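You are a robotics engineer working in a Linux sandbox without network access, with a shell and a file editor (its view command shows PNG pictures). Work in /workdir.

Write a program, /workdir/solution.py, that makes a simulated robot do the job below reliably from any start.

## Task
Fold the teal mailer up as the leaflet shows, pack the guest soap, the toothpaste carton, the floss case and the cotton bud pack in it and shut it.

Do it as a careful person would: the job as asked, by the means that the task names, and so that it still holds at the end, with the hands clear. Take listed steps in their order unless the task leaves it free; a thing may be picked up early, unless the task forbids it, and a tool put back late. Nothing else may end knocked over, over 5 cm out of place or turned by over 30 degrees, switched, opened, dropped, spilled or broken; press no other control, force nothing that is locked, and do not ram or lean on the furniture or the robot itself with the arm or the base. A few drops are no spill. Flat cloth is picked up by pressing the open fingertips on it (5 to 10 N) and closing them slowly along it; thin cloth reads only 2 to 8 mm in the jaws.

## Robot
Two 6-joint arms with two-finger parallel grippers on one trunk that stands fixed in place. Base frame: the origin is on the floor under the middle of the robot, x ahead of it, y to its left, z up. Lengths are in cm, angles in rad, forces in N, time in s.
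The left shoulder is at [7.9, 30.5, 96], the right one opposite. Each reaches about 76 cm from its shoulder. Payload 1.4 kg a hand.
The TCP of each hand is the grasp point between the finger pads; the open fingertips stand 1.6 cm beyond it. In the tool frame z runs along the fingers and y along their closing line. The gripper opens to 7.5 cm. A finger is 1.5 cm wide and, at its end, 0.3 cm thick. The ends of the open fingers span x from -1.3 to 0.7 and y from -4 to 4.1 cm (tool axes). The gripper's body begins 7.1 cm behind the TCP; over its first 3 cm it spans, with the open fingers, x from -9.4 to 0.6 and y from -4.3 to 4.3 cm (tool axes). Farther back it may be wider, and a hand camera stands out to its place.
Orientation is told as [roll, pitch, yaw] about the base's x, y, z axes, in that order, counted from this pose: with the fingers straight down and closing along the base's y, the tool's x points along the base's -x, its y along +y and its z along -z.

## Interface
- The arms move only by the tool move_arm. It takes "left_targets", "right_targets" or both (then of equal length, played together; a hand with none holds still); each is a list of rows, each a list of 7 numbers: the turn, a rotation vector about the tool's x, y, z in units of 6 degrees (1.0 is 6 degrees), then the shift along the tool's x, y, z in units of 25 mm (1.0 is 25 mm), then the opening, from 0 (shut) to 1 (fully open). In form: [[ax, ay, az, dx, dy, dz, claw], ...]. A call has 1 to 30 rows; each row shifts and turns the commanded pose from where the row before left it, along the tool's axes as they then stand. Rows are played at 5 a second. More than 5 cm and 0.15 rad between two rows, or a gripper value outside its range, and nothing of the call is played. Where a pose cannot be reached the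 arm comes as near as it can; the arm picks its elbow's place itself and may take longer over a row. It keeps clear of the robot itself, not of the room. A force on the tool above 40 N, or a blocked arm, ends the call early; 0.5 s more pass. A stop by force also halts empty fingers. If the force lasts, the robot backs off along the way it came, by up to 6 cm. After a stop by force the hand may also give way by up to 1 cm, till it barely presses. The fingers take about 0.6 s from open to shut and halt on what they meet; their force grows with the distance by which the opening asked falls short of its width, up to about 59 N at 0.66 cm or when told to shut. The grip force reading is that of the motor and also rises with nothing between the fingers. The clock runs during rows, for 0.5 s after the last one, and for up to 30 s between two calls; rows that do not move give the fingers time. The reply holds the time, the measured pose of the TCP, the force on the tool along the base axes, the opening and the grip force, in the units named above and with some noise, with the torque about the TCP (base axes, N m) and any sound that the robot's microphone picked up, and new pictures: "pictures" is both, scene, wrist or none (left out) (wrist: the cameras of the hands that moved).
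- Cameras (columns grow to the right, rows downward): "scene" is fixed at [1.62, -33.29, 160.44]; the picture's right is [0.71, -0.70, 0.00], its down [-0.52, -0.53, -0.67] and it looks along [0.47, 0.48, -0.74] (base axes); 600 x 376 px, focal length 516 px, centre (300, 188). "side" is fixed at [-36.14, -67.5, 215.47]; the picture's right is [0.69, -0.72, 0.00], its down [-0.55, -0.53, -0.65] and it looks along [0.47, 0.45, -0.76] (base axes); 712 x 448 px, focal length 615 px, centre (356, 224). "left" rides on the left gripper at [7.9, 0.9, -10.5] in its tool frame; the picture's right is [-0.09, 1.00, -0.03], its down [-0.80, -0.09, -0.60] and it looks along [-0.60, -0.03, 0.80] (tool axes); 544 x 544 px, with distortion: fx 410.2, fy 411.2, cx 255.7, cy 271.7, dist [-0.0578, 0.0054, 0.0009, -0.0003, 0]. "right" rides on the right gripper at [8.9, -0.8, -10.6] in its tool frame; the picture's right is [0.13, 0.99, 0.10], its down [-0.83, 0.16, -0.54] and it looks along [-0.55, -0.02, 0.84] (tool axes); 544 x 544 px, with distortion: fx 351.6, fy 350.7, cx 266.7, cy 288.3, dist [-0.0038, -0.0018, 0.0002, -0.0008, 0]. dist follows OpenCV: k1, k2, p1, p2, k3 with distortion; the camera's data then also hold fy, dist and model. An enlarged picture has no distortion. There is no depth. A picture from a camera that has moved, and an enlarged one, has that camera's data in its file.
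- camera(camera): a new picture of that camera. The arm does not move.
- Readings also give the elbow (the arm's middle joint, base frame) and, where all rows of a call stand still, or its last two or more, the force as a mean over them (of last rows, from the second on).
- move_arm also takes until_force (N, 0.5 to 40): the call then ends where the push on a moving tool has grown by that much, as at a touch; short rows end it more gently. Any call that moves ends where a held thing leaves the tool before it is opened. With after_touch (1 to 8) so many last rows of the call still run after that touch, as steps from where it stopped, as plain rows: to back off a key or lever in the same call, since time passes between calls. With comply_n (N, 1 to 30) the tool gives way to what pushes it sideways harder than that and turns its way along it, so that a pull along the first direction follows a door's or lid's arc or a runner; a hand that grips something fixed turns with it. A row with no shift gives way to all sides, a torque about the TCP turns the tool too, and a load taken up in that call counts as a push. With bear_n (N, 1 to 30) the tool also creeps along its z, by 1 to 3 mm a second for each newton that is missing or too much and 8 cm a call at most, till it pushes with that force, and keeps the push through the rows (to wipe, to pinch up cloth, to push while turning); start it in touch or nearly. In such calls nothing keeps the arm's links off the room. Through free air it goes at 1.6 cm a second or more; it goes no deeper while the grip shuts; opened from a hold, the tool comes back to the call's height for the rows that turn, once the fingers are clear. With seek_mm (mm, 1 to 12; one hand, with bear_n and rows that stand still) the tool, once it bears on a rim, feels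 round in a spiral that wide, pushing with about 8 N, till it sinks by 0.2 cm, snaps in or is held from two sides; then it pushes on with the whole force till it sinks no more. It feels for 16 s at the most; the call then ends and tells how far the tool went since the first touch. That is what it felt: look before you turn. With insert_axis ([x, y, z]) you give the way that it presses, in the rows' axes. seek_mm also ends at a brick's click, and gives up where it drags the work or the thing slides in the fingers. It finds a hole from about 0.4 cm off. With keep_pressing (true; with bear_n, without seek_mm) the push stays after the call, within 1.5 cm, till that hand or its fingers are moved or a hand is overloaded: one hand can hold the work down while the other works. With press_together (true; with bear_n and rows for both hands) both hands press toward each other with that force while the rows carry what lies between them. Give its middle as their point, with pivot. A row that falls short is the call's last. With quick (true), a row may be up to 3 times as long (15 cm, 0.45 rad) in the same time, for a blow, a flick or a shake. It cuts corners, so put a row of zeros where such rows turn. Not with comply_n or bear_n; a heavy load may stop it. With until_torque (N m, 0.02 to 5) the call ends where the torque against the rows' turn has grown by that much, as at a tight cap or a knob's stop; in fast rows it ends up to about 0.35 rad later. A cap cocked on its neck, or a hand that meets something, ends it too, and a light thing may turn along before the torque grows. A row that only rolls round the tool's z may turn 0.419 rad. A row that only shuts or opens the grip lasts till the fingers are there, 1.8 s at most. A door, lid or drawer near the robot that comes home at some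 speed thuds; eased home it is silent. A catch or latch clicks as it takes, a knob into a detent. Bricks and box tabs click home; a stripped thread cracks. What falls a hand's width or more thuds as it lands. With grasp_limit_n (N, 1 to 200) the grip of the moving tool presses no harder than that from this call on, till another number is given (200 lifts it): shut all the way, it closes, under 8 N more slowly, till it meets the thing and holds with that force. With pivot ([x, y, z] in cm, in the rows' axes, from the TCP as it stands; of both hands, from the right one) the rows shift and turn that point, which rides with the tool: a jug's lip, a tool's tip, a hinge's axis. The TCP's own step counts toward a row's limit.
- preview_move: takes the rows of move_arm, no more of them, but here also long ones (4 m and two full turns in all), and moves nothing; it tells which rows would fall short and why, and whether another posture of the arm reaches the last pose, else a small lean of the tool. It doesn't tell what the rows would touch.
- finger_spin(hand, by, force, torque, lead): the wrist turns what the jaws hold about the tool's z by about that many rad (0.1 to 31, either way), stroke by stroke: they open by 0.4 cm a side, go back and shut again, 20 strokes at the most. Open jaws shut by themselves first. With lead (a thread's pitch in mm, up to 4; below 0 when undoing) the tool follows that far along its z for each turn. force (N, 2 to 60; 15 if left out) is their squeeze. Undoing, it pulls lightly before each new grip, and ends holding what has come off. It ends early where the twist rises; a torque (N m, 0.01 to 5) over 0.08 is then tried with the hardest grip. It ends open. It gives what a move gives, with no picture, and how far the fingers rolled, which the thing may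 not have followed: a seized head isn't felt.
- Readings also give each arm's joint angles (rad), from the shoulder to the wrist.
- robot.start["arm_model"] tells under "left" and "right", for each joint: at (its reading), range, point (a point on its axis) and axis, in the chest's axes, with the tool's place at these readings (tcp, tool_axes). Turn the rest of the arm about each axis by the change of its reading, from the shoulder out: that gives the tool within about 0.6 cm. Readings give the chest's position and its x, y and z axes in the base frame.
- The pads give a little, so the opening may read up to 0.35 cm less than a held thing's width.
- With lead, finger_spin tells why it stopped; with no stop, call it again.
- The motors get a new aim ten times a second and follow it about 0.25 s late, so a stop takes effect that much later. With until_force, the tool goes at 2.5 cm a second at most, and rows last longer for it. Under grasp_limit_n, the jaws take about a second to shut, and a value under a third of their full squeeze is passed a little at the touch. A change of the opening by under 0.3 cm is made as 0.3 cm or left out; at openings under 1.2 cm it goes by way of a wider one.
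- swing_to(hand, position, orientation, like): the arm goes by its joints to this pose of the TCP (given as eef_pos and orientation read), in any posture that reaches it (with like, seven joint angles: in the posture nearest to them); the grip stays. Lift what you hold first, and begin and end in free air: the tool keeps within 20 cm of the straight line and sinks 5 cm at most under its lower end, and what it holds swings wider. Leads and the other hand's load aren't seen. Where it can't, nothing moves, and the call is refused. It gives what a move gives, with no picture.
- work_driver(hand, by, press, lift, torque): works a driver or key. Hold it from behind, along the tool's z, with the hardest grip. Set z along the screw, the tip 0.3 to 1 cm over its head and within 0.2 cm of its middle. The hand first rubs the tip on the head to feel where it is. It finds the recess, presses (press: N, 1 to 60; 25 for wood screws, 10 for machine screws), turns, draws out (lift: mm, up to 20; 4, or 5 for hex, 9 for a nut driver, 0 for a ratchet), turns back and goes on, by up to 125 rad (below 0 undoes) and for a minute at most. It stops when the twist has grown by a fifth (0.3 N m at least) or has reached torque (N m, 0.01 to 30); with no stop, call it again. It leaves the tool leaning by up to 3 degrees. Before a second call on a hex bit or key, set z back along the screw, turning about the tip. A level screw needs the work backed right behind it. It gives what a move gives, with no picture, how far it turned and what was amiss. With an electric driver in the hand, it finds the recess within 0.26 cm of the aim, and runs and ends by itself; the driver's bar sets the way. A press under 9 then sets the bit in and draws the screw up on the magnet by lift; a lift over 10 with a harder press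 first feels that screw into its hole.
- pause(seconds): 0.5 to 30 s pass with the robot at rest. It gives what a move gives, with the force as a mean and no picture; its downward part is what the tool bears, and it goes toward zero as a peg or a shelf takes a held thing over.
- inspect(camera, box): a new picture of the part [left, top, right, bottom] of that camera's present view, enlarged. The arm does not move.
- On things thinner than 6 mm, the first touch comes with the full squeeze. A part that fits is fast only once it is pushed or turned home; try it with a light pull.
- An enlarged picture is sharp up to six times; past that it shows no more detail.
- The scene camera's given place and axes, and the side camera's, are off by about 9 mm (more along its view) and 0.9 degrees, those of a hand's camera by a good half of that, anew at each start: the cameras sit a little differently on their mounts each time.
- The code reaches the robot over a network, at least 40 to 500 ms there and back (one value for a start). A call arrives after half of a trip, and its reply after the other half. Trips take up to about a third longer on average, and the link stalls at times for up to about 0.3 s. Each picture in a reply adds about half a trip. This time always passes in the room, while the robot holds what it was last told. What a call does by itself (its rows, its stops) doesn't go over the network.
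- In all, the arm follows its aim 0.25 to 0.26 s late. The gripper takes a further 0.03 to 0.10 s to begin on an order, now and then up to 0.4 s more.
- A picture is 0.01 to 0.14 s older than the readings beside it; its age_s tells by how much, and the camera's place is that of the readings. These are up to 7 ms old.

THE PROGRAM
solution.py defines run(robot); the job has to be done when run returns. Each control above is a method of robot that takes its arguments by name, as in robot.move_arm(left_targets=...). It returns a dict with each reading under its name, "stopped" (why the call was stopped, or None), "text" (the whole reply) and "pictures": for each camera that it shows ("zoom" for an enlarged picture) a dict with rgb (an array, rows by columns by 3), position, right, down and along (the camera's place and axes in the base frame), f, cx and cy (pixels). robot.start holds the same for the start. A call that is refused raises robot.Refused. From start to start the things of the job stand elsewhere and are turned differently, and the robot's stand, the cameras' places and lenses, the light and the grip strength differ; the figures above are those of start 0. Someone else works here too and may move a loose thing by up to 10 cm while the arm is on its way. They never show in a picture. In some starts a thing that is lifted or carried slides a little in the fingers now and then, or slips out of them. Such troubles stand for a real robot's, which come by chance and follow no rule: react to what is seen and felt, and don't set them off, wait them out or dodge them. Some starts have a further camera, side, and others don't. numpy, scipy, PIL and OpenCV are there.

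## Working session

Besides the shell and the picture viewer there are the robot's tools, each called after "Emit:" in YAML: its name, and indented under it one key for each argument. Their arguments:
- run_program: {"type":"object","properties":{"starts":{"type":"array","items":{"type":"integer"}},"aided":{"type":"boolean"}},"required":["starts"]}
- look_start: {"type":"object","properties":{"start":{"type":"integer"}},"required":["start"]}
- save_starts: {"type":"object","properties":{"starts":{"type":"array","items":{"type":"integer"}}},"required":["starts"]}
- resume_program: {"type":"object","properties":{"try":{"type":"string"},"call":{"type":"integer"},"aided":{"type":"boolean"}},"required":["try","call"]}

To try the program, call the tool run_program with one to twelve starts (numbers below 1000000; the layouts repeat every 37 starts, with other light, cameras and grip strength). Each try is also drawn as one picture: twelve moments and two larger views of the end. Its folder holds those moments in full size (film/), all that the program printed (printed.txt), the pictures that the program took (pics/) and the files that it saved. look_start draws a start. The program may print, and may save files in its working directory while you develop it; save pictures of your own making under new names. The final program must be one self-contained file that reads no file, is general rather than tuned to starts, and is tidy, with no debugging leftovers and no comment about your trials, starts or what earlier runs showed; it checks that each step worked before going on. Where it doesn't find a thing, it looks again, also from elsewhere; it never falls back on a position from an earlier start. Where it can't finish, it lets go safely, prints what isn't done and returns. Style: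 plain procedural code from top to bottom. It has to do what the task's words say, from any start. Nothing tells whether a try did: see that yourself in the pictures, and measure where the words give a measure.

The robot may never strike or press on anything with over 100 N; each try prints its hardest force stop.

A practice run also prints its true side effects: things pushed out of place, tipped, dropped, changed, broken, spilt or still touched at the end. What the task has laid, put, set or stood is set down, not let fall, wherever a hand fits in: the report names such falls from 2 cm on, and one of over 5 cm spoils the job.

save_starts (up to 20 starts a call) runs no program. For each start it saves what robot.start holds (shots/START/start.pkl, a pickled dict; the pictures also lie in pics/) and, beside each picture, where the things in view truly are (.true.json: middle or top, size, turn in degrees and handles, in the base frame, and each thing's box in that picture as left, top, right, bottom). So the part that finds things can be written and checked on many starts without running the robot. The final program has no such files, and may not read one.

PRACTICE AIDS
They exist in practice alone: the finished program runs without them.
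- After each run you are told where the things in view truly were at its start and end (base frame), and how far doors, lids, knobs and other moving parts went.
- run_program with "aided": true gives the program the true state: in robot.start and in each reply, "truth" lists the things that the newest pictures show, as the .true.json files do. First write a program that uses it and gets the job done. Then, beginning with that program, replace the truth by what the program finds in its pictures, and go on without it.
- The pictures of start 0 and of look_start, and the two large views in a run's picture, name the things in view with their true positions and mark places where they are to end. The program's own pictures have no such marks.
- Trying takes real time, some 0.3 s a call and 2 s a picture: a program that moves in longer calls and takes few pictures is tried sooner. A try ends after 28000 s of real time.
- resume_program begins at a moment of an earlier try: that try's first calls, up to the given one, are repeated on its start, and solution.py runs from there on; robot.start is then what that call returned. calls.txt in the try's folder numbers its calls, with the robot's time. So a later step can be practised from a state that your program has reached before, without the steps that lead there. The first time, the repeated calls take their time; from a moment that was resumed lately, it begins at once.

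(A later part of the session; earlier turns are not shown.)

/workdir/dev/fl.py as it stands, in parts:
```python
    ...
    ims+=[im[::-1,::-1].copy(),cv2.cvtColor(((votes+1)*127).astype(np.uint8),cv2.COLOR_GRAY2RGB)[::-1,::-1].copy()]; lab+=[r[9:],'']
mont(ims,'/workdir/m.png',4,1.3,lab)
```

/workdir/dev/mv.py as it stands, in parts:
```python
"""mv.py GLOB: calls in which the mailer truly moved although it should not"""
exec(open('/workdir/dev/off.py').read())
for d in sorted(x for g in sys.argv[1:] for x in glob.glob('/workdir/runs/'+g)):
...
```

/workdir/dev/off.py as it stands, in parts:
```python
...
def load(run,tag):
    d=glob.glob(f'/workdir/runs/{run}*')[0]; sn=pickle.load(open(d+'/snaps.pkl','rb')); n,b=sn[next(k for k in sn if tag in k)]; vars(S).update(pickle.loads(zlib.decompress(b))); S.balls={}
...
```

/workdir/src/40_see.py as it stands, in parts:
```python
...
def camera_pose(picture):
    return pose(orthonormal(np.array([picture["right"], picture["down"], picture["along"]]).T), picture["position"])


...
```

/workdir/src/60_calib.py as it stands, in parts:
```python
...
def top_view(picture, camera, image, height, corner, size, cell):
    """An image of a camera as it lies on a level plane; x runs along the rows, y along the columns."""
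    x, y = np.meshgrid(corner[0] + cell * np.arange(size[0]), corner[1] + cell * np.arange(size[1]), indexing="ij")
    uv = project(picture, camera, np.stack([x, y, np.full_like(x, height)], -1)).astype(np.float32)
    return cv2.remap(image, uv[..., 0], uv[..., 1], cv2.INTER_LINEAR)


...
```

Emit:
run_program:
  starts: [20,21,22,23,24,25,26,27,28,29,30,31]

```text
start 20: the program ran to its end; ended at 1641 s after 745 calls; force stops 0; side effects: none; picture: runs/104_start20/film.png
truly, at the start (base frame, cm): teal mailer middle [39.7, 0.3, 73.6], turned -99.0 degrees; guest soap middle [36.3, 35.3, 74.4], turned 49.0 degrees; teal mailer inside top [40.1, 0.3, 73.7], turned -99.0 degrees; toothpaste carton middle [56.7, 23.5, 74.4], turned 64.0 degrees; floss case middle [32.3, -30.7, 74.3], turned 117.0 degrees; cotton bud pack middle [50.1, -38.2, 74.3], turned 34.0 degrees; teal mailer right front ear middle [29.0, -10.7, 73.6], turned to -0.0 degrees (shut 90.0, open 0.0); teal mailer left front ear middle [33.1, 14.2, 73.6], turned to -0.0 degrees (shut 90.0, open 0.0); teal mailer right outer wall middle [37.5, -12.9, 73.6], turned to -0.0 degrees (shut 90.0, open 0.0); teal mailer right wall top middle [37.0, -16.2, 73.6], turned to 0.0 degrees (shut 90.0, open 0.0); teal mailer front wall middle [30.9, 1.8, 73.6], turned to 0.0 degrees (shut 90.0, open 0.0); teal mailer right inner wall middle [36.4, -19.5, 73.6], turned to 0.0 degrees (shut 90.0, open 0.0); teal mailer left outer wall middle [41.9, 13.5, 73.6], turned to -0.0 degrees (shut 90.0, open 0.0); teal mailer left wall top middle [42.5, 16.9, 73.6], turned to 0.0 degrees (shut 90.0, open 0.0); teal mailer right back ear middle [46.4, -13.6, 73.6], turned to 0.0 degrees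 (shut 90.0, open 0.0); teal mailer left inner wall middle [43.0, 20.2, 73.6], turned to 0.0 degrees (shut 90.0, open 0.0)
truly, at the end (base frame, cm): teal mailer middle [40.5, 0.5, 73.6], turned -89.0 degrees; guest soap middle [44.0, 3.4, 74.7], turned -89.0 degrees; teal mailer inside top [40.9, 0.5, 73.7], turned -89.0 degrees; toothpaste carton middle [38.6, 1.6, 74.7], turned -90.0 degrees; floss case middle [38.3, -5.3, 74.6], turned -180.0 degrees; cotton bud pack middle [43.9, -3.8, 74.6], turned 91.0 degrees
truly, parts that move: teal mailer right front ear turns from 90 (shut) to 0 (open) degrees: -0 at the start, -47.2 to 172 on the way, 89.5 at the end; teal mailer left front ear turns from 90 (shut) to 0 (open) degrees: -0 at the start, -47.2 to 172 on the way, 89.5 at the end; teal mailer right outer wall turns from 90 (shut) to 0 (open) degrees: -0 at the start, -0 to 90.5 on the way, 89.5 at the end; teal mailer right wall top turns from 90 (shut) to 0 (open) degrees: 0 at the start, -0.3 to 98.9 on the way, 90.6 at the end; teal mailer front wall turns from 90 (shut) to 0 (open) degrees: 0 at the start, 0 to 151.6 on the way, 89.3 at the end; teal mailer right inner wall turns from 90 (shut) to 0 (open) degrees: 0 at the start, 0 to 107.7 on the way, 88.8 at the end; teal mailer left outer wall turns from 90 (shut) to 0 (open) degrees: -0 at the start, -0 to 90.4 on the way, 89.6 at the end; teal mailer left wall top turns from 90 (shut) to 0 (open) degrees: 0 at the start, -0.3 to 99.3 on the way, 95 at the end
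The mailer is folded, packed and shut.

start 21: the program ran to its end; ended at 1476 s after 707 calls; force stops 0; side effects: none; picture: runs/104_start21/film.png
truly, at the start (base frame, cm): teal mailer middle [44.7, 1.6, 74.2], turned -138.0 degrees; guest soap middle [27.8, -18.6, 75.1], turned 154.0 degrees; teal mailer inside top [45.0, 1.3, 74.4], turned -138.0 degrees; toothpaste carton middle [36.0, 38.0, 75.1], turned 65.0 degrees; floss case middle [31.7, -29.0, 74.9], turned 57.0 degrees; cotton bud pack middle [31.1, 21.8, 75.0], turned -29.0 degrees; teal mailer right wall top middle [32.1, -9.5, 74.2], turned to 0.0 degrees (shut 90.0, open 0.0); teal mailer right outer wall middle [34.7, -7.3, 74.2], turned to -0.0 degrees (shut 90.0, open 0.0); teal mailer right inner wall middle [29.6, -11.7, 74.2], turned to 0.0 degrees (shut 90.0, open 0.0); teal mailer right front ear middle [29.4, -0.2, 74.2], turned to -0.0 degrees (shut 90.0, open 0.0); teal mailer right back ear middle [41.1, -13.4, 74.2], turned to 0.0 degrees (shut 90.0, open 0.0); teal mailer right lid wing middle [47.9, -19.4, 74.2], turned to 0.0 degrees (shut 90.0, open 0.0); teal mailer front wall middle [38.8, 8.3, 74.2], turned to 0.0 degrees (shut 90.0, open 0.0); teal mailer back wall middle [50.6, -5.1, 74.2], turned to -0.0 degrees (shut 90.0, open 0.0); teal mailer lid middle [56.5, -11.7, 74.2], turned to -0.0 degrees (shut 90.0, open 0.0); teal mailer left front ear middle [48.3, 16.5, 74.2], turned to -0.0 degrees (shut 90.0, open 0.0)
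truly, at the end (base frame, cm): teal mailer middle [41.0, -0.2, 74.2], turned -89.0 degrees; guest soap middle [43.5, 4.2, 75.4], turned -88.0 degrees; teal mailer inside top [41.4, -0.2, 74.4], turned -89.0 degrees; toothpaste carton middle [38.9, 2.7, 75.4], turned -88.0 degrees; floss case middle [38.8, -5.0, 75.2], turned -176.0 degrees; cotton bud pack middle [44.1, -3.6, 75.3], turned -90.0 degrees
truly, parts that move: teal mailer right wall top turns from 90 (shut) to 0 (open) degrees: 0 at the start, -0.4 to 98.9 on the way, 90.6 at the end; teal mailer right outer wall turns from 90 (shut) to 0 (open) degrees: -0 at the start, -0 to 90.5 on the way, 89.5 at the end; teal mailer right inner wall turns from 90 (shut) to 0 (open) degrees: 0 at the start, 0 to 107 on the way, 88.7 at the end; teal mailer right front ear turns from 90 (shut) to 0 (open) degrees: -0 at the start, -27.8 to 172 on the way, 89.5 at the end; teal mailer right back ear turns from 90 (shut) to 0 (open) degrees: 0 at the start, -25 to 171.5 on the way, 89.5 at the end; teal mailer right lid wing turns from 90 (shut) to 0 (open) degrees: 0 at the start, -1.4 to 172 on the way, 95 at the end; teal mailer front wall turns from 90 (shut) to 0 (open) degrees: 0 at the start, 0 to 146.3 on the way, 89.3 at the end; teal mailer back wall turns from 90 (shut) to 0 (open) degrees: -0 at the start, -0 to 145.3 on the way, 91 at the end
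The mailer is folded, packed and shut.

start 22: the program ran to its end; ended at 1431 s after 712 calls; force stops 0; side effects: none; picture: runs/104_start22/film.png
truly, at the start (base frame, cm): teal mailer middle [41.7, 5.6, 74.7], turned -54.0 degrees; guest soap middle [34.8, 35.2, 75.5], turned 13.0 degrees; teal mailer inside top [42.0, 5.9, 74.8], turned -54.0 degrees; toothpaste carton middle [41.7, -32.3, 75.5], turned -59.0 degrees; floss case middle [39.0, -21.4, 75.4], turned 80.0 degrees; cotton bud pack middle [42.5, 42.4, 75.4], turned -123.0 degrees; teal mailer front wall middle [34.5, 0.3, 74.7], turned to 0.0 degrees (shut 90.0, open 0.0); teal mailer right front ear middle [42.1, -9.7, 74.7], turned to -0.0 degrees (shut 90.0, open 0.0); teal mailer left inner wall middle [29.8, 21.8, 74.7], turned to 0.0 degrees (shut 90.0, open 0.0); teal mailer left wall top middle [31.7, 19.2, 74.7], turned to 0.0 degrees (shut 90.0, open 0.0); teal mailer left outer wall middle [33.7, 16.4, 74.7], turned to -0.0 degrees (shut 90.0, open 0.0); teal mailer left back ear middle [41.3, 21.0, 74.7], turned to 0.0 degrees (shut 90.0, open 0.0); teal mailer right outer wall middle [49.7, -5.1, 74.7], turned to -0.0 degrees (shut 90.0, open 0.0); teal mailer left front ear middle [27.1, 10.6, 74.7], turned to -0.0 degrees (shut 90.0, open 0.0); teal mailer right wall top middle [51.7, -7.9, 74.7], turned to 0.0 degrees (shut 90.0, open 0.0); teal mailer right inner wall middle [53.6, -10.6, 74.7], turned to 0.0 degrees (shut 90.0, open 0.0)
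truly, at the end (base frame, cm): teal mailer middle [40.6, 0.0, 74.7], turned -89.0 degrees; guest soap middle [43.3, 4.3, 75.8], turned -89.0 degrees; teal mailer inside top [41.0, 0.0, 74.8], turned -89.0 degrees; toothpaste carton middle [38.3, 2.4, 75.8], turned 90.0 degrees; floss case middle [38.4, -5.3, 75.7], turned -176.0 degrees; cotton bud pack middle [44.0, -4.1, 75.7], turned 91.0 degrees
truly, parts that move: teal mailer front wall turns from 90 (shut) to 0 (open) degrees: 0 at the start, 0 to 146.7 on the way, 89.3 at the end; teal mailer right front ear turns from 90 (shut) to 0 (open) degrees: -0 at the start, -27.9 to 172 on the way, 89.5 at the end; teal mailer left inner wall turns from 90 (shut) to 0 (open) degrees: 0 at the start, 0 to 109 on the way, 90 at the end; teal mailer left wall top turns from 90 (shut) to 0 (open) degrees: 0 at the start, -0.1 to 98.4 on the way, 89.3 at the end; teal mailer left outer wall turns from 90 (shut) to 0 (open) degrees: -0 at the start, -0 to 90.5 on the way, 89.5 at the end; teal mailer left back ear turns from 90 (shut) to 0 (open) degrees: 0 at the start, -27.9 to 172 on the way, 89.5 at the end; teal mailer right outer wall turns from 90 (shut) to 0 (open) degrees: -0 at the start, -0 to 90.5 on the way, 89.5 at the end; teal mailer left front ear turns from 90 (shut) to 0 (open) degrees: -0 at the start, -27.9 to 170.8 on the way, 89.5 at the end
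The mailer is folded, packed and shut.

start 23: the program ran to its end; ended at 1549 s after 725 calls; force stops 0; side effects: none; picture: runs/104_start23/film.png
truly, at the start (base frame, cm): teal mailer middle [36.9, 5.6, 73.7], turned -104.0 degrees; guest soap middle [56.6, -18.7, 74.5], turned 72.0 degrees; teal mailer inside top [37.2, 5.5, 73.8], turned -104.0 degrees; toothpaste carton middle [58.4, 19.8, 74.5], turned -25.0 degrees; floss case middle [32.9, -24.7, 74.4], turned -168.0 degrees; cotton bud pack middle [28.5, 29.1, 74.4], turned 53.0 degrees; teal mailer right inner wall middle [32.1, -13.9, 73.7], turned to 0.0 degrees (shut 90.0, open 0.0); teal mailer left outer wall middle [40.0, 18.7, 73.7], turned to -0.0 degrees (shut 90.0, open 0.0); teal mailer right wall top middle [32.9, -10.7, 73.7], turned to 0.0 degrees (shut 90.0, open 0.0); teal mailer left front ear middle [31.2, 20.0, 73.7], turned to -0.0 degrees (shut 90.0, open 0.0); teal mailer left wall top middle [40.8, 22.0, 73.7], turned to 0.0 degrees (shut 90.0, open 0.0); teal mailer right outer wall middle [33.7, -7.4, 73.7], turned to -0.0 degrees (shut 90.0, open 0.0); teal mailer right back ear middle [42.5, -8.7, 73.7], turned to 0.0 degrees (shut 90.0, open 0.0); teal mailer left inner wall middle [41.6, 25.2, 73.7], turned to 0.0 degrees (shut 90.0, open 0.0); teal mailer front wall middle [28.2, 7.7, 73.7], turned to 0.0 degrees (shut 90.0, open 0.0); teal mailer left back ear middle [48.4, 15.8, 73.7], turned to 0.0 degrees (shut 90.0, open 0.0)
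truly, at the end (base frame, cm): teal mailer middle [41.4, 0.0, 73.7], turned -89.0 degrees; guest soap middle [44.1, 4.2, 74.8], turned 91.0 degrees; teal mailer inside top [41.8, 0.0, 73.8], turned -89.0 degrees; toothpaste carton middle [39.4, 2.7, 74.8], turned -88.0 degrees; floss case middle [39.1, -5.1, 74.7], turned -87.0 degrees; cotton bud pack middle [44.6, -3.9, 74.7], turned -89.0 degrees
truly, parts that move: teal mailer right inner wall turns from 90 (shut) to 0 (open) degrees: 0 at the start, 0 to 109.7 on the way, 90 at the end; teal mailer left outer wall turns from 90 (shut) to 0 (open) degrees: -0 at the start, -0 to 90.5 on the way, 89.5 at the end; teal mailer right wall top turns from 90 (shut) to 0 (open) degrees: 0 at the start, 0 to 99 on the way, 89.3 at the end; teal mailer left front ear turns from 90 (shut) to 0 (open) degrees: -0 at the start, -28.3 to 171.9 on the way, 89.5 at the end; teal mailer left wall top turns from 90 (shut) to 0 (open) degrees: 0 at the start, -0.3 to 98.1 on the way, 89.8 at the end; teal mailer right outer wall turns from 90 (shut) to 0 (open) degrees: -0 at the start, -0 to 90.5 on the way, 89.5 at the end; teal mailer right back ear turns from 90 (shut) to 0 (open) degrees: 0 at the start, -27.9 to 172 on the way, 89.5 at the end; teal mailer left inner wall turns from 90 (shut) to 0 (open) degrees: 0 at the start, 0 to 108.4 on the way, 89.6 at the end
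The mailer is folded, packed and shut.

start 24: the program ran to its end; ended at 1629 s after 724 calls; force stops 0; side effects: none; picture: runs/104_start24/film.png
truly, at the start (base frame, cm): teal mailer middle [36.9, 7.9, 73.8], turned -84.0 degrees; guest soap middle [34.9, 34.4, 74.7], turned -16.0 degrees; teal mailer inside top [37.3, 7.9, 74.0], turned -84.0 degrees; toothpaste carton middle [47.9, -29.6, 74.7], turned 44.0 degrees; floss case middle [31.0, -33.5, 74.5], turned -162.0 degrees; cotton bud pack middle [50.9, 30.6, 74.6], turned 143.0 degrees; teal mailer left outer wall middle [35.5, 21.2, 73.8], turned to -0.0 degrees (shut 90.0, open 0.0); teal mailer left wall top middle [35.1, 24.6, 73.8], turned to 0.0 degrees (shut 90.0, open 0.0); teal mailer left inner wall middle [34.7, 27.9, 73.8], turned to 0.0 degrees (shut 90.0, open 0.0); teal mailer left front ear middle [26.8, 19.5, 73.8], turned to -0.0 degrees (shut 90.0, open 0.0); teal mailer right front ear middle [29.4, -5.6, 73.8], turned to -0.0 degrees (shut 90.0, open 0.0); teal mailer left back ear middle [44.3, 21.3, 73.8], turned to 0.0 degrees (shut 90.0, open 0.0); teal mailer front wall middle [28.0, 6.9, 73.8], turned to 0.0 degrees (shut 90.0, open 0.0); teal mailer right outer wall middle [38.3, -5.5, 73.8], turned to -0.0 degrees (shut 90.0, open 0.0); teal mailer right wall top middle [38.6, -8.8, 73.8], turned to 0.0 degrees (shut 90.0, open 0.0); teal mailer right inner wall middle [39.0, -12.1, 73.8], turned to 0.0 degrees (shut 90.0, open 0.0)
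truly, at the end (base frame, cm): teal mailer middle [42.0, 0.3, 73.8], turned -90.0 degrees; guest soap middle [44.6, 4.7, 75.0], turned -89.0 degrees; teal mailer inside top [42.4, 0.3, 74.0], turned -90.0 degrees; toothpaste carton middle [39.9, 3.2, 75.0], turned 89.0 degrees; floss case middle [39.5, -4.8, 74.8], turned 6.0 degrees; cotton bud pack middle [45.1, -3.4, 74.9], turned 90.0 degrees
truly, parts that move: teal mailer left outer wall turns from 90 (shut) to 0 (open) degrees: -0 at the start, -0 to 90.6 on the way, 89.6 at the end; teal mailer left wall top turns from 90 (shut) to 0 (open) degrees: 0 at the start, -0.4 to 98.3 on the way, 89.1 at the end; teal mailer left inner wall turns from 90 (shut) to 0 (open) degrees: 0 at the start, 0 to 110.6 on the way, 90.3 at the end; teal mailer left front ear turns from 90 (shut) to 0 (open) degrees: -0 at the start, -24.7 to 171.2 on the way, 89.6 at the end; teal mailer right front ear turns from 90 (shut) to 0 (open) degrees: -0 at the start, -24.7 to 172 on the way, 89.5 at the end; teal mailer left back ear turns from 90 (shut) to 0 (open) degrees: 0 at the start, -27.9 to 172 on the way, 89.5 at the end; teal mailer front wall turns from 90 (shut) to 0 (open) degrees: 0 at the start, 0 to 145.2 on the way, 89.4 at the end; teal mailer right outer wall turns from 90 (shut) to 0 (open) degrees: -0 at the start, -0 to 90.5 on the way, 89.5 at the end
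The mailer is folded, packed and shut.

start 25: the program ran to its end; ended at 1533 s after 768 calls; force stops 0; side effects: none; picture: runs/104_start25/film.png
truly, at the start (base frame, cm): teal mailer middle [40.4, 3.7, 74.5], turned -60.0 degrees; guest soap middle [51.4, 32.3, 75.3], turned 108.0 degrees; teal mailer inside top [40.7, 3.9, 74.6], turned -60.0 degrees; toothpaste carton middle [41.6, 33.9, 75.3], turned -90.0 degrees; floss case middle [35.7, -37.4, 75.2], turned 12.0 degrees; cotton bud pack middle [35.2, -28.7, 75.2], turned -28.0 degrees; teal mailer left wall top middle [31.9, 18.2, 74.5], turned to 0.0 degrees (shut 90.0, open 0.0); teal mailer left outer wall middle [33.6, 15.3, 74.5], turned to -0.0 degrees (shut 90.0, open 0.0); teal mailer right front ear middle [39.1, -11.6, 74.5], turned to -0.0 degrees (shut 90.0, open 0.0); teal mailer left inner wall middle [30.2, 21.1, 74.5], turned to 0.0 degrees (shut 90.0, open 0.0); teal mailer left front ear middle [26.4, 10.1, 74.5], turned to -0.0 degrees (shut 90.0, open 0.0); teal mailer front wall middle [32.7, -0.8, 74.5], turned to 0.0 degrees (shut 90.0, open 0.0); teal mailer left back ear middle [41.6, 19.0, 74.5], turned to 0.0 degrees (shut 90.0, open 0.0); teal mailer right outer wall middle [47.2, -7.9, 74.5], turned to -0.0 degrees (shut 90.0, open 0.0); teal mailer right wall top middle [48.9, -10.8, 74.5], turned to 0.0 degrees (shut 90.0, open 0.0); teal mailer right inner wall middle [50.5, -13.7, 74.5], turned to 0.0 degrees (shut 90.0, open 0.0)
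truly, at the end (base frame, cm): teal mailer middle [41.9, -0.1, 74.5], turned -90.0 degrees; guest soap middle [44.4, 4.3, 75.6], turned 91.0 degrees; teal mailer inside top [42.3, -0.1, 74.6], turned -90.0 degrees; toothpaste carton middle [39.6, 2.9, 75.6], turned 92.0 degrees; floss case middle [39.4, -5.1, 75.5], turned 88.0 degrees; cotton bud pack middle [45.0, -3.6, 75.5], turned 89.0 degrees
truly, parts that move: teal mailer left wall top turns from 90 (shut) to 0 (open) degrees: 0 at the start, -0.2 to 95.3 on the way, 89.5 at the end; teal mailer left outer wall turns from 90 (shut) to 0 (open) degrees: -0 at the start, -0 to 90.6 on the way, 89.5 at the end; teal mailer right front ear turns from 90 (shut) to 0 (open) degrees: -0 at the start, -25 to 172 on the way, 89.5 at the end; teal mailer left inner wall turns from 90 (shut) to 0 (open) degrees: 0 at the start, 0 to 110.9 on the way, 89.8 at the end; teal mailer left front ear turns from 90 (shut) to 0 (open) degrees: -0 at the start, -25 to 171.9 on the way, 89.5 at the end; teal mailer front wall turns from 90 (shut) to 0 (open) degrees: 0 at the start, 0 to 145.3 on the way, 89.4 at the end; teal mailer left back ear turns from 90 (shut) to 0 (open) degrees: 0 at the start, -25.6 to 172 on the way, 89.5 at the end; teal mailer right outer wall turns from 90 (shut) to 0 (open) degrees: -0 at the start, -0 to 90.5 on the way, 89.5 at the end
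The mailer is folded, packed and shut.

start 26: the program ran to its end; ended at 1439 s after 723 calls; force stops 0; side effects: none; picture: runs/104_start26/film.png
truly, at the start (base frame, cm): teal mailer middle [46.2, 2.8, 74.1], turned 117.0 degrees; guest soap middle [45.9, 26.4, 74.9], turned -155.0 degrees; teal mailer inside top [45.9, 2.7, 74.2], turned 117.0 degrees; toothpaste carton middle [51.0, -37.5, 74.9], turned -138.0 degrees; floss case middle [40.9, -25.2, 74.8], turned 96.0 degrees; cotton bud pack middle [44.4, 38.6, 74.8], turned 137.0 degrees; teal mailer right inner wall middle [37.1, 20.8, 74.1], turned to 0.0 degrees (shut 90.0, open 0.0); teal mailer right wall top middle [38.6, 17.8, 74.1], turned to 0.0 degrees (shut 90.0, open 0.0); teal mailer right outer wall middle [40.2, 14.8, 74.1], turned to 0.0 degrees (shut 90.0, open 0.0); teal mailer right front ear middle [48.4, 18.1, 74.1], turned to -0.0 degrees (shut 90.0, open 0.0); teal mailer tuck flap middle [22.9, -9.0, 74.1], turned to -0.0 degrees (shut 90.0, open 0.0); teal mailer right back ear middle [32.7, 10.1, 74.1], turned to 0.0 degrees (shut 90.0, open 0.0); teal mailer lid middle [30.4, -5.2, 74.1], turned to -0.0 degrees (shut 90.0, open 0.0); teal mailer left lid wing middle [35.5, -15.5, 74.1], turned to 0.0 degrees (shut 90.0, open 0.0); teal mailer right lid wing middle [25.1, 5.0, 74.1], turned to 0.0 degrees (shut 90.0, open 0.0); teal mailer back wall middle [38.2, -1.2, 74.1], turned to -0.0 degrees (shut 90.0, open 0.0)
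truly, at the end (base frame, cm): teal mailer middle [41.9, 0.2, 74.1], turned -91.0 degrees; guest soap middle [44.7, 4.4, 75.2], turned 91.0 degrees; teal mailer inside top [42.3, 0.2, 74.2], turned -91.0 degrees; toothpaste carton middle [40.0, 3.4, 75.2], turned -91.0 degrees; floss case middle [39.5, -4.9, 75.1], turned -175.0 degrees; cotton bud pack middle [45.1, -3.6, 75.1], turned 91.0 degrees
truly, parts that move: teal mailer right inner wall turns from 90 (shut) to 0 (open) degrees: 0 at the start, 0 to 108 on the way, 85.9 at the end; teal mailer right wall top turns from 90 (shut) to 0 (open) degrees: 0 at the start, 0 to 98.6 on the way, 93.5 at the end; teal mailer right outer wall turns from 90 (shut) to 0 (open) degrees: 0 at the start, 0 to 90.5 on the way, 89.6 at the end; teal mailer right front ear turns from 90 (shut) to 0 (open) degrees: -0 at the start, -27.9 to 172 on the way, 89.5 at the end; teal mailer tuck flap turns from 90 (shut) to 0 (open) degrees: -0 at the start, -0 to 132.2 on the way, 88.2 at the end; teal mailer right back ear turns from 90 (shut) to 0 (open) degrees: 0 at the start, -34.9 to 172 on the way, 89.5 at the end; teal mailer lid turns from 90 (shut) to 0 (open) degrees: -0 at the start, -41.5 to 91.4 on the way, 91.4 at the end; teal mailer left lid wing turns from 90 (shut) to 0 (open) degrees: 0 at the start, 0 to 172 on the way, 94.1 at the end
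The mailer is folded, packed and shut.

start 27: the program ran to its end; ended at 1775 s after 737 calls; force stops 0; side effects: none; picture: runs/104_start27/film.png
truly, at the start (base frame, cm): teal mailer middle [43.7, -2.7, 74.8], turned -112.0 degrees; guest soap middle [35.4, 33.7, 75.7], turned -56.0 degrees; teal mailer inside top [44.1, -2.8, 75.0], turned -112.0 degrees; toothpaste carton middle [36.1, -29.7, 75.7], turned -15.0 degrees; floss case middle [49.3, -40.8, 75.5], turned -127.0 degrees; cotton bud pack middle [51.9, 26.4, 75.6], turned 126.0 degrees; teal mailer left front ear middle [40.2, 12.3, 74.8], turned to -0.0 degrees (shut 90.0, open 0.0); teal mailer front wall middle [35.4, 0.6, 74.8], turned to 0.0 degrees (shut 90.0, open 0.0); teal mailer right front ear middle [30.9, -11.1, 74.8], turned to -0.0 degrees (shut 90.0, open 0.0); teal mailer right outer wall middle [38.8, -15.1, 74.8], turned to -0.0 degrees (shut 90.0, open 0.0); teal mailer right wall top middle [37.5, -18.3, 74.8], turned to 0.0 degrees (shut 90.0, open 0.0); teal mailer left outer wall middle [48.7, 9.8, 74.8], turned to -0.0 degrees (shut 90.0, open 0.0); teal mailer right inner wall middle [36.3, -21.4, 74.8], turned to 0.0 degrees (shut 90.0, open 0.0); teal mailer left wall top middle [49.9, 12.9, 74.8], turned to 0.0 degrees (shut 90.0, open 0.0); teal mailer left inner wall middle [51.2, 16.0, 74.8], turned to 0.0 degrees (shut 90.0, open 0.0); teal mailer right back ear middle [47.3, -17.7, 74.8], turned to 0.0 degrees (shut 90.0, open 0.0)
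truly, at the end (base frame, cm): teal mailer middle [41.7, 0.0, 74.8], turned -89.0 degrees; guest soap middle [44.3, 4.5, 76.0], turned -88.0 degrees; teal mailer inside top [42.1, 0.0, 75.0], turned -89.0 degrees; toothpaste carton middle [39.5, 2.6, 76.0], turned 89.0 degrees; floss case middle [39.5, -5.3, 75.8], turned 4.0 degrees; cotton bud pack middle [45.0, -3.8, 75.9], turned 89.0 degrees
truly, parts that move: teal mailer left front ear turns from 90 (shut) to 0 (open) degrees: -0 at the start, -27.9 to 171.9 on the way, 89.6 at the end; teal mailer front wall turns from 90 (shut) to 0 (open) degrees: 0 at the start, 0 to 146.8 on the way, 89.4 at the end; teal mailer right front ear turns from 90 (shut) to 0 (open) degrees: -0 at the start, -27.9 to 172 on the way, 89.5 at the end; teal mailer right outer wall turns from 90 (shut) to 0 (open) degrees: -0 at the start, -0 to 90.5 on the way, 89.5 at the end; teal mailer right wall top turns from 90 (shut) to 0 (open) degrees: 0 at the start, 0 to 98.9 on the way, 89.2 at the end; teal mailer left outer wall turns from 90 (shut) to 0 (open) degrees: -0 at the start, -0 to 90.7 on the way, 89.5 at the end; teal mailer right inner wall turns from 90 (shut) to 0 (open) degrees: 0 at the start, 0 to 110.8 on the way, 90.1 at the end; teal mailer left wall top turns from 90 (shut) to 0 (open) degrees: 0 at the start, -0.4 to 91.6 on the way, 88.2 at the end
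The mailer is folded, packed and shut.

start 28: the program ran to its end; ended at 1668 s after 707 calls; force stops 0; side effects: none; picture: runs/104_start28/film.png
truly, at the start (base frame, cm): teal mailer middle [45.4, 12.2, 73.7], turned 41.0 degrees; guest soap middle [46.7, 43.1, 74.6], turned 10.0 degrees; teal mailer inside top [45.1, 12.5, 73.9], turned 41.0 degrees; toothpaste carton middle [31.5, 41.0, 74.6], turned 39.0 degrees; floss case middle [32.0, -11.0, 74.4], turned 130.0 degrees; cotton bud pack middle [42.8, -22.2, 74.5], turned 132.0 degrees; teal mailer left inner wall middle [30.3, -1.1, 73.7], turned to 0.0 degrees (shut 90.0, open 0.0); teal mailer lid middle [33.6, 25.5, 73.7], turned to -0.0 degrees (shut 90.0, open 0.0); teal mailer left wall top middle [32.8, 1.1, 73.7], turned to 0.0 degrees (shut 90.0, open 0.0); teal mailer right lid wing middle [42.2, 33.1, 73.7], turned to 0.0 degrees (shut 90.0, open 0.0); teal mailer tuck flap middle [28.1, 31.8, 73.7], turned to -0.0 degrees (shut 90.0, open 0.0); teal mailer back wall middle [39.4, 18.9, 73.7], turned to -0.0 degrees (shut 90.0, open 0.0); teal mailer left outer wall middle [35.3, 3.3, 73.7], turned to -0.0 degrees (shut 90.0, open 0.0); teal mailer right back ear middle [49.0, 27.1, 73.7], turned to 0.0 degrees (shut 90.0, open 0.0); teal mailer left front ear middle [41.8, -2.8, 73.7], turned to -0.0 degrees (shut 90.0, open 0.0); teal mailer left back ear middle [30.1, 10.4, 73.7], turned to 0.0 degrees (shut 90.0, open 0.0)
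truly, at the end (base frame, cm): teal mailer middle [41.9, 0.3, 73.7], turned -89.0 degrees; guest soap middle [44.5, 4.6, 74.9], turned -90.0 degrees; teal mailer inside top [42.3, 0.3, 73.9], turned -89.0 degrees; toothpaste carton middle [39.7, 3.2, 74.9], turned -89.0 degrees; floss case middle [39.1, -5.5, 74.7], turned -178.0 degrees; cotton bud pack middle [45.0, -3.6, 74.8], turned -91.0 degrees
truly, parts that move: teal mailer left inner wall turns from 90 (shut) to 0 (open) degrees: 0 at the start, 0 to 109.3 on the way, 88.2 at the end; teal mailer lid turns from 90 (shut) to 0 (open) degrees: -0 at the start, -39 to 91.3 on the way, 91.2 at the end; teal mailer left wall top turns from 90 (shut) to 0 (open) degrees: 0 at the start, -0.2 to 98.1 on the way, 91.2 at the end; teal mailer right lid wing turns from 90 (shut) to 0 (open) degrees: 0 at the start, -0.9 to 172 on the way, 95.2 at the end; teal mailer tuck flap turns from 90 (shut) to 0 (open) degrees: -0 at the start, -0 to 133.2 on the way, 88.4 at the end; teal mailer back wall turns from 90 (shut) to 0 (open) degrees: -0 at the start, -0 to 146.8 on the way, 91 at the end; teal mailer left outer wall turns from 90 (shut) to 0 (open) degrees: -0 at the start, -0 to 90.5 on the way, 89.6 at the end; teal mailer right back ear turns from 90 (shut) to 0 (open) degrees: 0 at the start, -13.6 to 172 on the way, 89.5 at the end
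The mailer is folded, packed and shut.

start 29: the program ran to its end; ended at 1567 s after 676 calls; force stops 0; side effects: none; picture: runs/104_start29/film.png
truly, at the start (base frame, cm): teal mailer middle [48.7, 8.3, 74.9], turned -152.0 degrees; guest soap middle [27.6, 20.3, 75.7], turned -132.0 degrees; teal mailer inside top [48.9, 7.9, 75.0], turned -152.0 degrees; toothpaste carton middle [38.6, -39.3, 75.7], turned 133.0 degrees; floss case middle [38.1, -22.1, 75.6], turned -161.0 degrees; cotton bud pack middle [36.9, 24.3, 75.6], turned -151.0 degrees; teal mailer right inner wall middle [31.0, -1.2, 74.9], turned to 0.0 degrees (shut 90.0, open 0.0); teal mailer right front ear middle [33.4, 10.1, 74.9], turned to -0.0 degrees (shut 90.0, open 0.0); teal mailer right back ear middle [41.7, -5.4, 74.9], turned to 0.0 degrees (shut 90.0, open 0.0); teal mailer right wall top middle [33.9, 0.4, 74.9], turned to 0.0 degrees (shut 90.0, open 0.0); teal mailer right lid wing middle [47.0, -12.9, 74.9], turned to 0.0 degrees (shut 90.0, open 0.0); teal mailer right outer wall middle [36.9, 2.0, 74.9], turned to -0.0 degrees (shut 90.0, open 0.0); teal mailer front wall middle [44.5, 16.2, 74.9], turned to 0.0 degrees (shut 90.0, open 0.0); teal mailer back wall middle [52.9, 0.4, 74.9], turned to -0.0 degrees (shut 90.0, open 0.0); teal mailer lid middle [57.1, -7.4, 74.9], turned to -0.0 degrees (shut 90.0, open 0.0); teal mailer left front ear middle [55.7, 22.0, 74.9], turned to -0.0 degrees (shut 90.0, open 0.0)
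truly, at the end (base frame, cm): teal mailer middle [40.8, -0.2, 74.9], turned -89.0 degrees; guest soap middle [43.4, 3.9, 76.0], turned 92.0 degrees; teal mailer inside top [41.2, -0.2, 75.0], turned -89.0 degrees; toothpaste carton middle [38.6, 2.6, 76.0], turned -91.0 degrees; floss case middle [38.3, -5.5, 75.9], turned -85.0 degrees; cotton bud pack middle [43.8, -3.8, 75.9], turned 92.0 degrees
truly, parts that move: teal mailer right inner wall turns from 90 (shut) to 0 (open) degrees: 0 at the start, 0 to 110.9 on the way, 88.3 at the end; teal mailer right front ear turns from 90 (shut) to 0 (open) degrees: -0 at the start, -23.4 to 169.4 on the way, 89.5 at the end; teal mailer right back ear turns from 90 (shut) to 0 (open) degrees: 0 at the start, -27.9 to 172 on the way, 89.5 at the end; teal mailer right wall top turns from 90 (shut) to 0 (open) degrees: 0 at the start, 0 to 98.6 on the way, 91 at the end; teal mailer right lid wing turns from 90 (shut) to 0 (open) degrees: 0 at the start, -1.3 to 172 on the way, 95.1 at the end; teal mailer right outer wall turns from 90 (shut) to 0 (open) degrees: -0 at the start, -0 to 90.5 on the way, 89.6 at the end; teal mailer front wall turns from 90 (shut) to 0 (open) degrees: 0 at the start, 0 to 144.7 on the way, 89.2 at the end; teal mailer back wall turns from 90 (shut) to 0 (open) degrees: -0 at the start, -0 to 147 on the way, 91.2 at the end
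The mailer is folded, packed and shut.

start 30: the program ran to its end; ended at 1626 s after 716 calls; force stops 0; side effects: none; picture: runs/104_start30/film.png
truly, at the start (base frame, cm): teal mailer middle [42.2, 9.0, 74.5], turned -102.0 degrees; guest soap middle [36.7, -22.3, 75.3], turned 13.0 degrees; teal mailer inside top [42.6, 8.9, 74.6], turned -102.0 degrees; toothpaste carton middle [52.3, -23.2, 75.3], turned 70.0 degrees; floss case middle [30.2, 35.7, 75.2], turned 3.0 degrees; cotton bud pack middle [47.8, 47.8, 75.2], turned 64.0 degrees; teal mailer right front ear middle [31.0, -1.5, 74.5], turned to -0.0 degrees (shut 90.0, open 0.0); teal mailer front wall middle [33.5, 10.9, 74.5], turned to 0.0 degrees (shut 90.0, open 0.0); teal mailer left front ear middle [36.2, 23.2, 74.5], turned to -0.0 degrees (shut 90.0, open 0.0); teal mailer right wall top middle [38.7, -7.4, 74.5], turned to 0.0 degrees (shut 90.0, open 0.0); teal mailer right outer wall middle [39.4, -4.1, 74.5], turned to -0.0 degrees (shut 90.0, open 0.0); teal mailer right inner wall middle [38.0, -10.6, 74.5], turned to 0.0 degrees (shut 90.0, open 0.0); teal mailer left outer wall middle [45.0, 22.1, 74.5], turned to -0.0 degrees (shut 90.0, open 0.0); teal mailer left wall top middle [45.7, 25.4, 74.5], turned to 0.0 degrees (shut 90.0, open 0.0); teal mailer left inner wall middle [46.4, 28.7, 74.5], turned to 0.0 degrees (shut 90.0, open 0.0); teal mailer right back ear middle [48.2, -5.2, 74.5], turned to 0.0 degrees (shut 90.0, open 0.0)
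truly, at the end (base frame, cm): teal mailer middle [41.1, 0.3, 74.5], turned -90.0 degrees; guest soap middle [44.1, 4.7, 75.6], turned 92.0 degrees; teal mailer inside top [41.5, 0.3, 74.6], turned -90.0 degrees; toothpaste carton middle [39.3, 3.4, 75.6], turned 87.0 degrees; floss case middle [38.8, -5.5, 75.5], turned -177.0 degrees; cotton bud pack middle [44.3, -3.6, 75.5], turned -90.0 degrees
truly, parts that move: teal mailer right front ear turns from 90 (shut) to 0 (open) degrees: -0 at the start, -25.1 to 172 on the way, 89.5 at the end; teal mailer front wall turns from 90 (shut) to 0 (open) degrees: 0 at the start, 0 to 145.3 on the way, 89.3 at the end; teal mailer left front ear turns from 90 (shut) to 0 (open) degrees: -0 at the start, -25.1 to 172 on the way, 89.6 at the end; teal mailer right wall top turns from 90 (shut) to 0 (open) degrees: 0 at the start, -0.2 to 98.9 on the way, 92.7 at the end; teal mailer right outer wall turns from 90 (shut) to 0 (open) degrees: -0 at the start, -0 to 90.5 on the way, 89.6 at the end; teal mailer right inner wall turns from 90 (shut) to 0 (open) degrees: 0 at the start, 0 to 110.7 on the way, 86.6 at the end; teal mailer left outer wall turns from 90 (shut) to 0 (open) degrees: -0 at the start, -0 to 90.4 on the way, 89.6 at the end; teal mailer left wall top turns from 90 (shut) to 0 (open) degrees: 0 at the start, -0.2 to 99.1 on the way, 88.8 at the end
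The mailer is folded, packed and shut.

start 31: the program ran to its end; ended at 752 s after 311 calls; force stops 0; side effects: kit box on the floor; picture: runs/104_start31/film.png
truly, at the start (base frame, cm): teal mailer middle [52.1, -0.6, 74.2], turned 26.0 degrees; guest soap middle [50.0, 31.8, 75.0], turned -146.0 degrees; teal mailer inside top [51.9, -0.2, 74.3], turned 26.0 degrees; toothpaste carton middle [74.2, -15.4, 75.0], turned -4.0 degrees; floss case middle [53.3, -23.0, 74.9], turned 15.0 degrees; cotton bud pack middle [53.2, 50.0, 74.9], turned 68.0 degrees; teal mailer tuck flap middle [40.7, 23.0, 74.2], turned to -0.0 degrees (shut 90.0, open 0.0); teal mailer left front ear middle [44.5, -14.0, 74.2], turned to -0.0 degrees (shut 90.0, open 0.0)
truly, at the end (base frame, cm): teal mailer middle [57.9, -19.3, 6.1], turned -16.0 degrees; guest soap middle [41.6, 41.0, 75.0], turned -179.0 degrees; teal mailer inside top [58.0, -19.0, 5.7], turned -16.0 degrees; toothpaste carton middle [55.6, -40.2, 75.0], turned 0.0 degrees; floss case middle [42.5, -40.1, 74.9], turned 1.0 degrees; cotton bud pack middle [53.2, 50.0, 74.9], turned 68.0 degrees
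truly, parts that move: teal mailer tuck flap turns from 90 (shut) to 0 (open) degrees: -0 at the start, -0 to 128.4 on the way, 71.7 at the end; teal mailer left front ear turns from 90 (shut) to 0 (open) degrees: -0 at the start, -0 to -0 on the way, -0 at the end; teal mailer left lid wing turns from 90 (shut) to 0 (open) degrees: 0 at the start, 0 to 0 on the way, -0 at the end; teal mailer lid turns from 90 (shut) to 0 (open) degrees: -0 at the start, -36.7 to 10.1 on the way, -18.4 at the end; teal mailer left back ear turns from 90 (shut) to 0 (open) degrees: 0 at the start, -21.7 to 0 on the way, -9.5 at the end; teal mailer back wall turns from 90 (shut) to 0 (open) degrees: -0 at the start, -0 to 144.1 on the way, 59.6 at the end; teal mailer left outer wall turns from 90 (shut) to 0 (open) degrees: -0 at the start, -1.1 to -0 on the way, -1 at the end; teal mailer left wall top turns from 90 (shut) to 0 (open) degrees: -0 at the start, -0.1 to -0 on the way, -0.1 at the end
Not finished: a move was cut short: row 1 (row 1: the arm would meet the robot's body; short by 2.4 cm and 0.052 rad). The steps after that are not done either.
```

View /workdir/runs/104_start31/film.png

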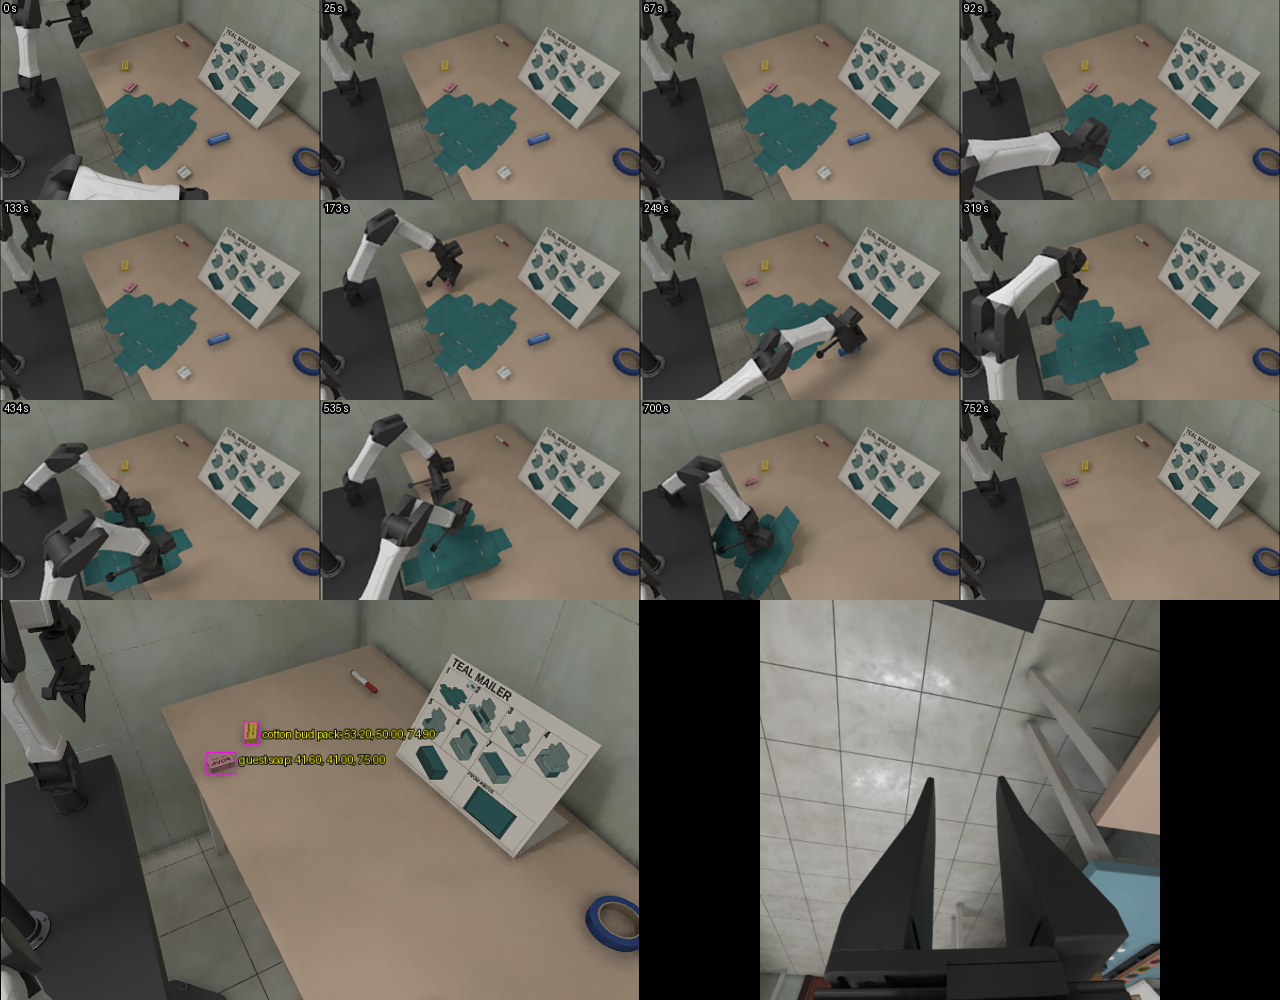

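```bash
cd /workdir && ls runs/104_start31 runs/104_start31/film; ls runs/104_start31/pics | grep png | tail -22 | tr '\n' ' '; tail -48 runs/104_start31/calls.txt | cut -c1-110
```

```text
runs/104_start31:
calls.txt
film
film.png
pics
printed.txt
solution.py

runs/104_start31/film:
00_0s.png
01_25s.png
02_67s.png
03_92s.png
04_133s.png
05_173s.png
06_249s.png
07_319s.png
08_434s.png
09_535s.png
10_700s.png
11_752s.png
252_zoom.png 253_zoom.png 254_left.png 264_left.png 265_zoom.png 266_zoom.png 273_zoom.png 274_zoom.png 284_zoom.png 285_zoom.png 286_left.png 295_left.png 296_zoom.png 297_zoom.png 322_left.png 323_zoom.png 324_zoom.png 331_zoom.png 332_zoom.png 335_right.png 344_zoom.png 345_zoom.png 264 635.3 s move_arm
265 638.2 s pause
266 641.1 s pause
267 644.0 s pause
268 647.0 s pause
269 650.0 s pause
270 652.9 s pause
271 655.8 s pause
272 658.7 s pause
273 661.7 s pause
274 664.6 s pause
275 667.9 s move_arm
276 669.6 s move_arm
277 676.5 s move_arm
278 677.0 s camera
279 677.5 s inspect
280 678.2 s inspect
281 681.4 s move_arm
282 683.1 s move_arm
283 688.3 s move_arm
284 692.9 s move_arm
285 694.7 s move_arm
286 698.8 s move_arm
287 699.2 s inspect
288 699.9 s inspect
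289 706.8 s move_arm
290 707.2 s camera
291 710.1 s move_arm
292 711.6 s move_arm
293 713.3 s move_arm
294 718.5 s move_arm
295 719.9 s move_arm
296 721.0 s swing_to
297 722.3 s move_arm
298 723.5 s swing_to
299 724.0 s inspect
300 724.6 s inspect
301 728.3 s move_arm
302 729.5 s move_arm
303 730.6 s move_arm
304 732.1 s move_arm
305 734.1 s move_arm
306 735.4 s move_arm
307 736.9 s move_arm
308 738.1 s swing_to
309 745.2 s move_arm
310 751.1 s move_arm
311 752.2 s swing_to
```

```bash
cd /workdir && ls shots | tr '\n' ' '; ls runs/104_start31/pics | head -12 | tr '\n' ' '; cat runs/104_start31/pics/$(ls runs/104_start31/pics | grep scene.json | head -1) | cut -c1-500; echo; grep -n "WORK_X" src/*.py | cut -c1-170; cat dev/off.py | head -30; cat dev/ed.py
```

```text
0 1 10 11 12 13 14 15 16 17 18 19 2 3 4 5 6 7 8 9 000_left.json 000_left.png 000_right.json 000_right.png 000_scene.json 000_scene.png 000_side.json 000_side.png 004_left.json 004_left.png 009_right.json 009_right.png {"position": [28.74, -60.63, 165.04], "right": [0.9141, -0.4056, 0.0], "down": [-0.2939, -0.6624, -0.6891], "along": [0.2795, 0.6298, -0.7247], "f": 462.0, "cx": 300.0, "cy": 188.0, "age_s": 0.086}

src/72_handle.py:219:WORK_X = 41.0  # how far ahead of the robot the mailer's floor is worked on
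src/72_handle.py:242:    miss = origin - WORK_X + 7j * way
src/80_walls.py:96:    return upright(WORK_X, 0, S.box[2, 3], -90)
import sys,glob,pickle,zlib,itertools
RESUME=STOP=None
exec(''.join(open(f).read() for f in sorted(glob.glob('/workdir/src/*.py'))))
def load(run,tag):
    d=glob.glob(f'/workdir/runs/{run}*')[0]; sn=pickle.load(open(d+'/snaps.pkl','rb')); n,b=sn[next(k for k in sn if tag in k)]; vars(S).update(pickle.loads(zlib.decompress(b))); S.balls={}
def score(hand,T,states,skip=('floor',),grip=0.0,mate=None):
    q,room=posture(hand,T)
    if room<0: return -9,room,''
    b=arm_balls(hand,q,grip); best=(99,'')
    nf=2*len(FINGER_BALLS)
    for a in states:
        P_=panel_poses(S.box,a)
        g=panel_gaps(b[:-6],{k:v for k,v in P_.items() if k not in skip}); g.update({k+'*':v for k,v in panel_gaps(b[nf:-6],{k:v for k,v in P_.items() if k in skip}).items()})
        k=min(g,key=g.get)
        if g[k]<best[0]: best=(g[k],k)
    t=(b[nf:,2]-b[nf:,3]).min()-S.table
    if t<best[0]: best=(t,'table')
    t=body_gap(hand,q,grip)
    if t<best[0]: best=(t,'trunk')
    if mate is not None:
        t=min(ball_gap(b,m) for m in mate)
        if t<best[0]: best=(t,'mate')
    return best[0],room,best[1]
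def search(hand,tips,states,skip=('floor',),facings=range(0,360,20),leans=(0,15,25,35,45),towards=range(0,360,30),top=8,**k):
    out=[]
    for tip in tips:
        for f in facings:
            for l in leans:
                for t in (towards if l else (0,)):
                    g,room,w=score(hand,mt(*tip,f,l,t),states,skip,**k)
import glob
def sub(a,b,n=1):
    fs=[f for f in sorted(glob.glob('/workdir/src/*.py')) if a in open(f).read()]; assert len(fs)==1,(fs,a)
    s=open(fs[0]).read(); assert n==0 or s.count(a)==n,(s.count(a),a); open(fs[0],'w').write(s.replace(a,b))
def redef(name,text):
    import re
    for f in sorted(glob.glob('/workdir/src/[0-8]*.py')):
        s=open(f).read(); m=re.search(r'^def '+name+r'\(.*?(?=\n\n\n|\Z)',s,re.S|re.M)
        if m: open(f,'w').write(s[:m.start()]+text.strip('\n')+s[m.end():] if text.strip() else s[:m.start()]+s[m.end()+3:]); return
    raise KeyError(name)
```

```bash
cd /workdir && cat > dev/edge0.py <<'E'
exec(open('/workdir/dev/off.py').read())
import json
tiles=[]
for n in range(32):
    d=f'/workdir/shots/{n}/pics' if n<20 else f'/workdir/runs/104_start{n}/pics'
    j=json.load(open(d+'/000_scene.json')); rgb=cv2.imread(d+'/000_scene.png'); j['rgb']=rgb
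    im=top_view(j,camera_pose(j),rgb,74.0,(15,-70),(60,140),1.0)[::-1,::-1].copy()
    im=cv2.resize(im,None,fx=2.2,fy=2.2)
    for x in (25,30,35,40): cv2.line(im,(0,int((74.5-x)*2.2)),(308,int((74.5-x)*2.2)),(0,0,255) if x==35 else (255,255,0),1) if x in (25,35) else None
    cv2.putText(im,str(n),(3,14),0,0.5,(0,255,255),1); tiles.append(im)
cv2.imwrite('/workdir/m.png',np.vstack([np.hstack(tiles[i:i+4]) for i in range(0,32,4)]))
E
python3 dev/edge0.py
```

```text
(no output)
```

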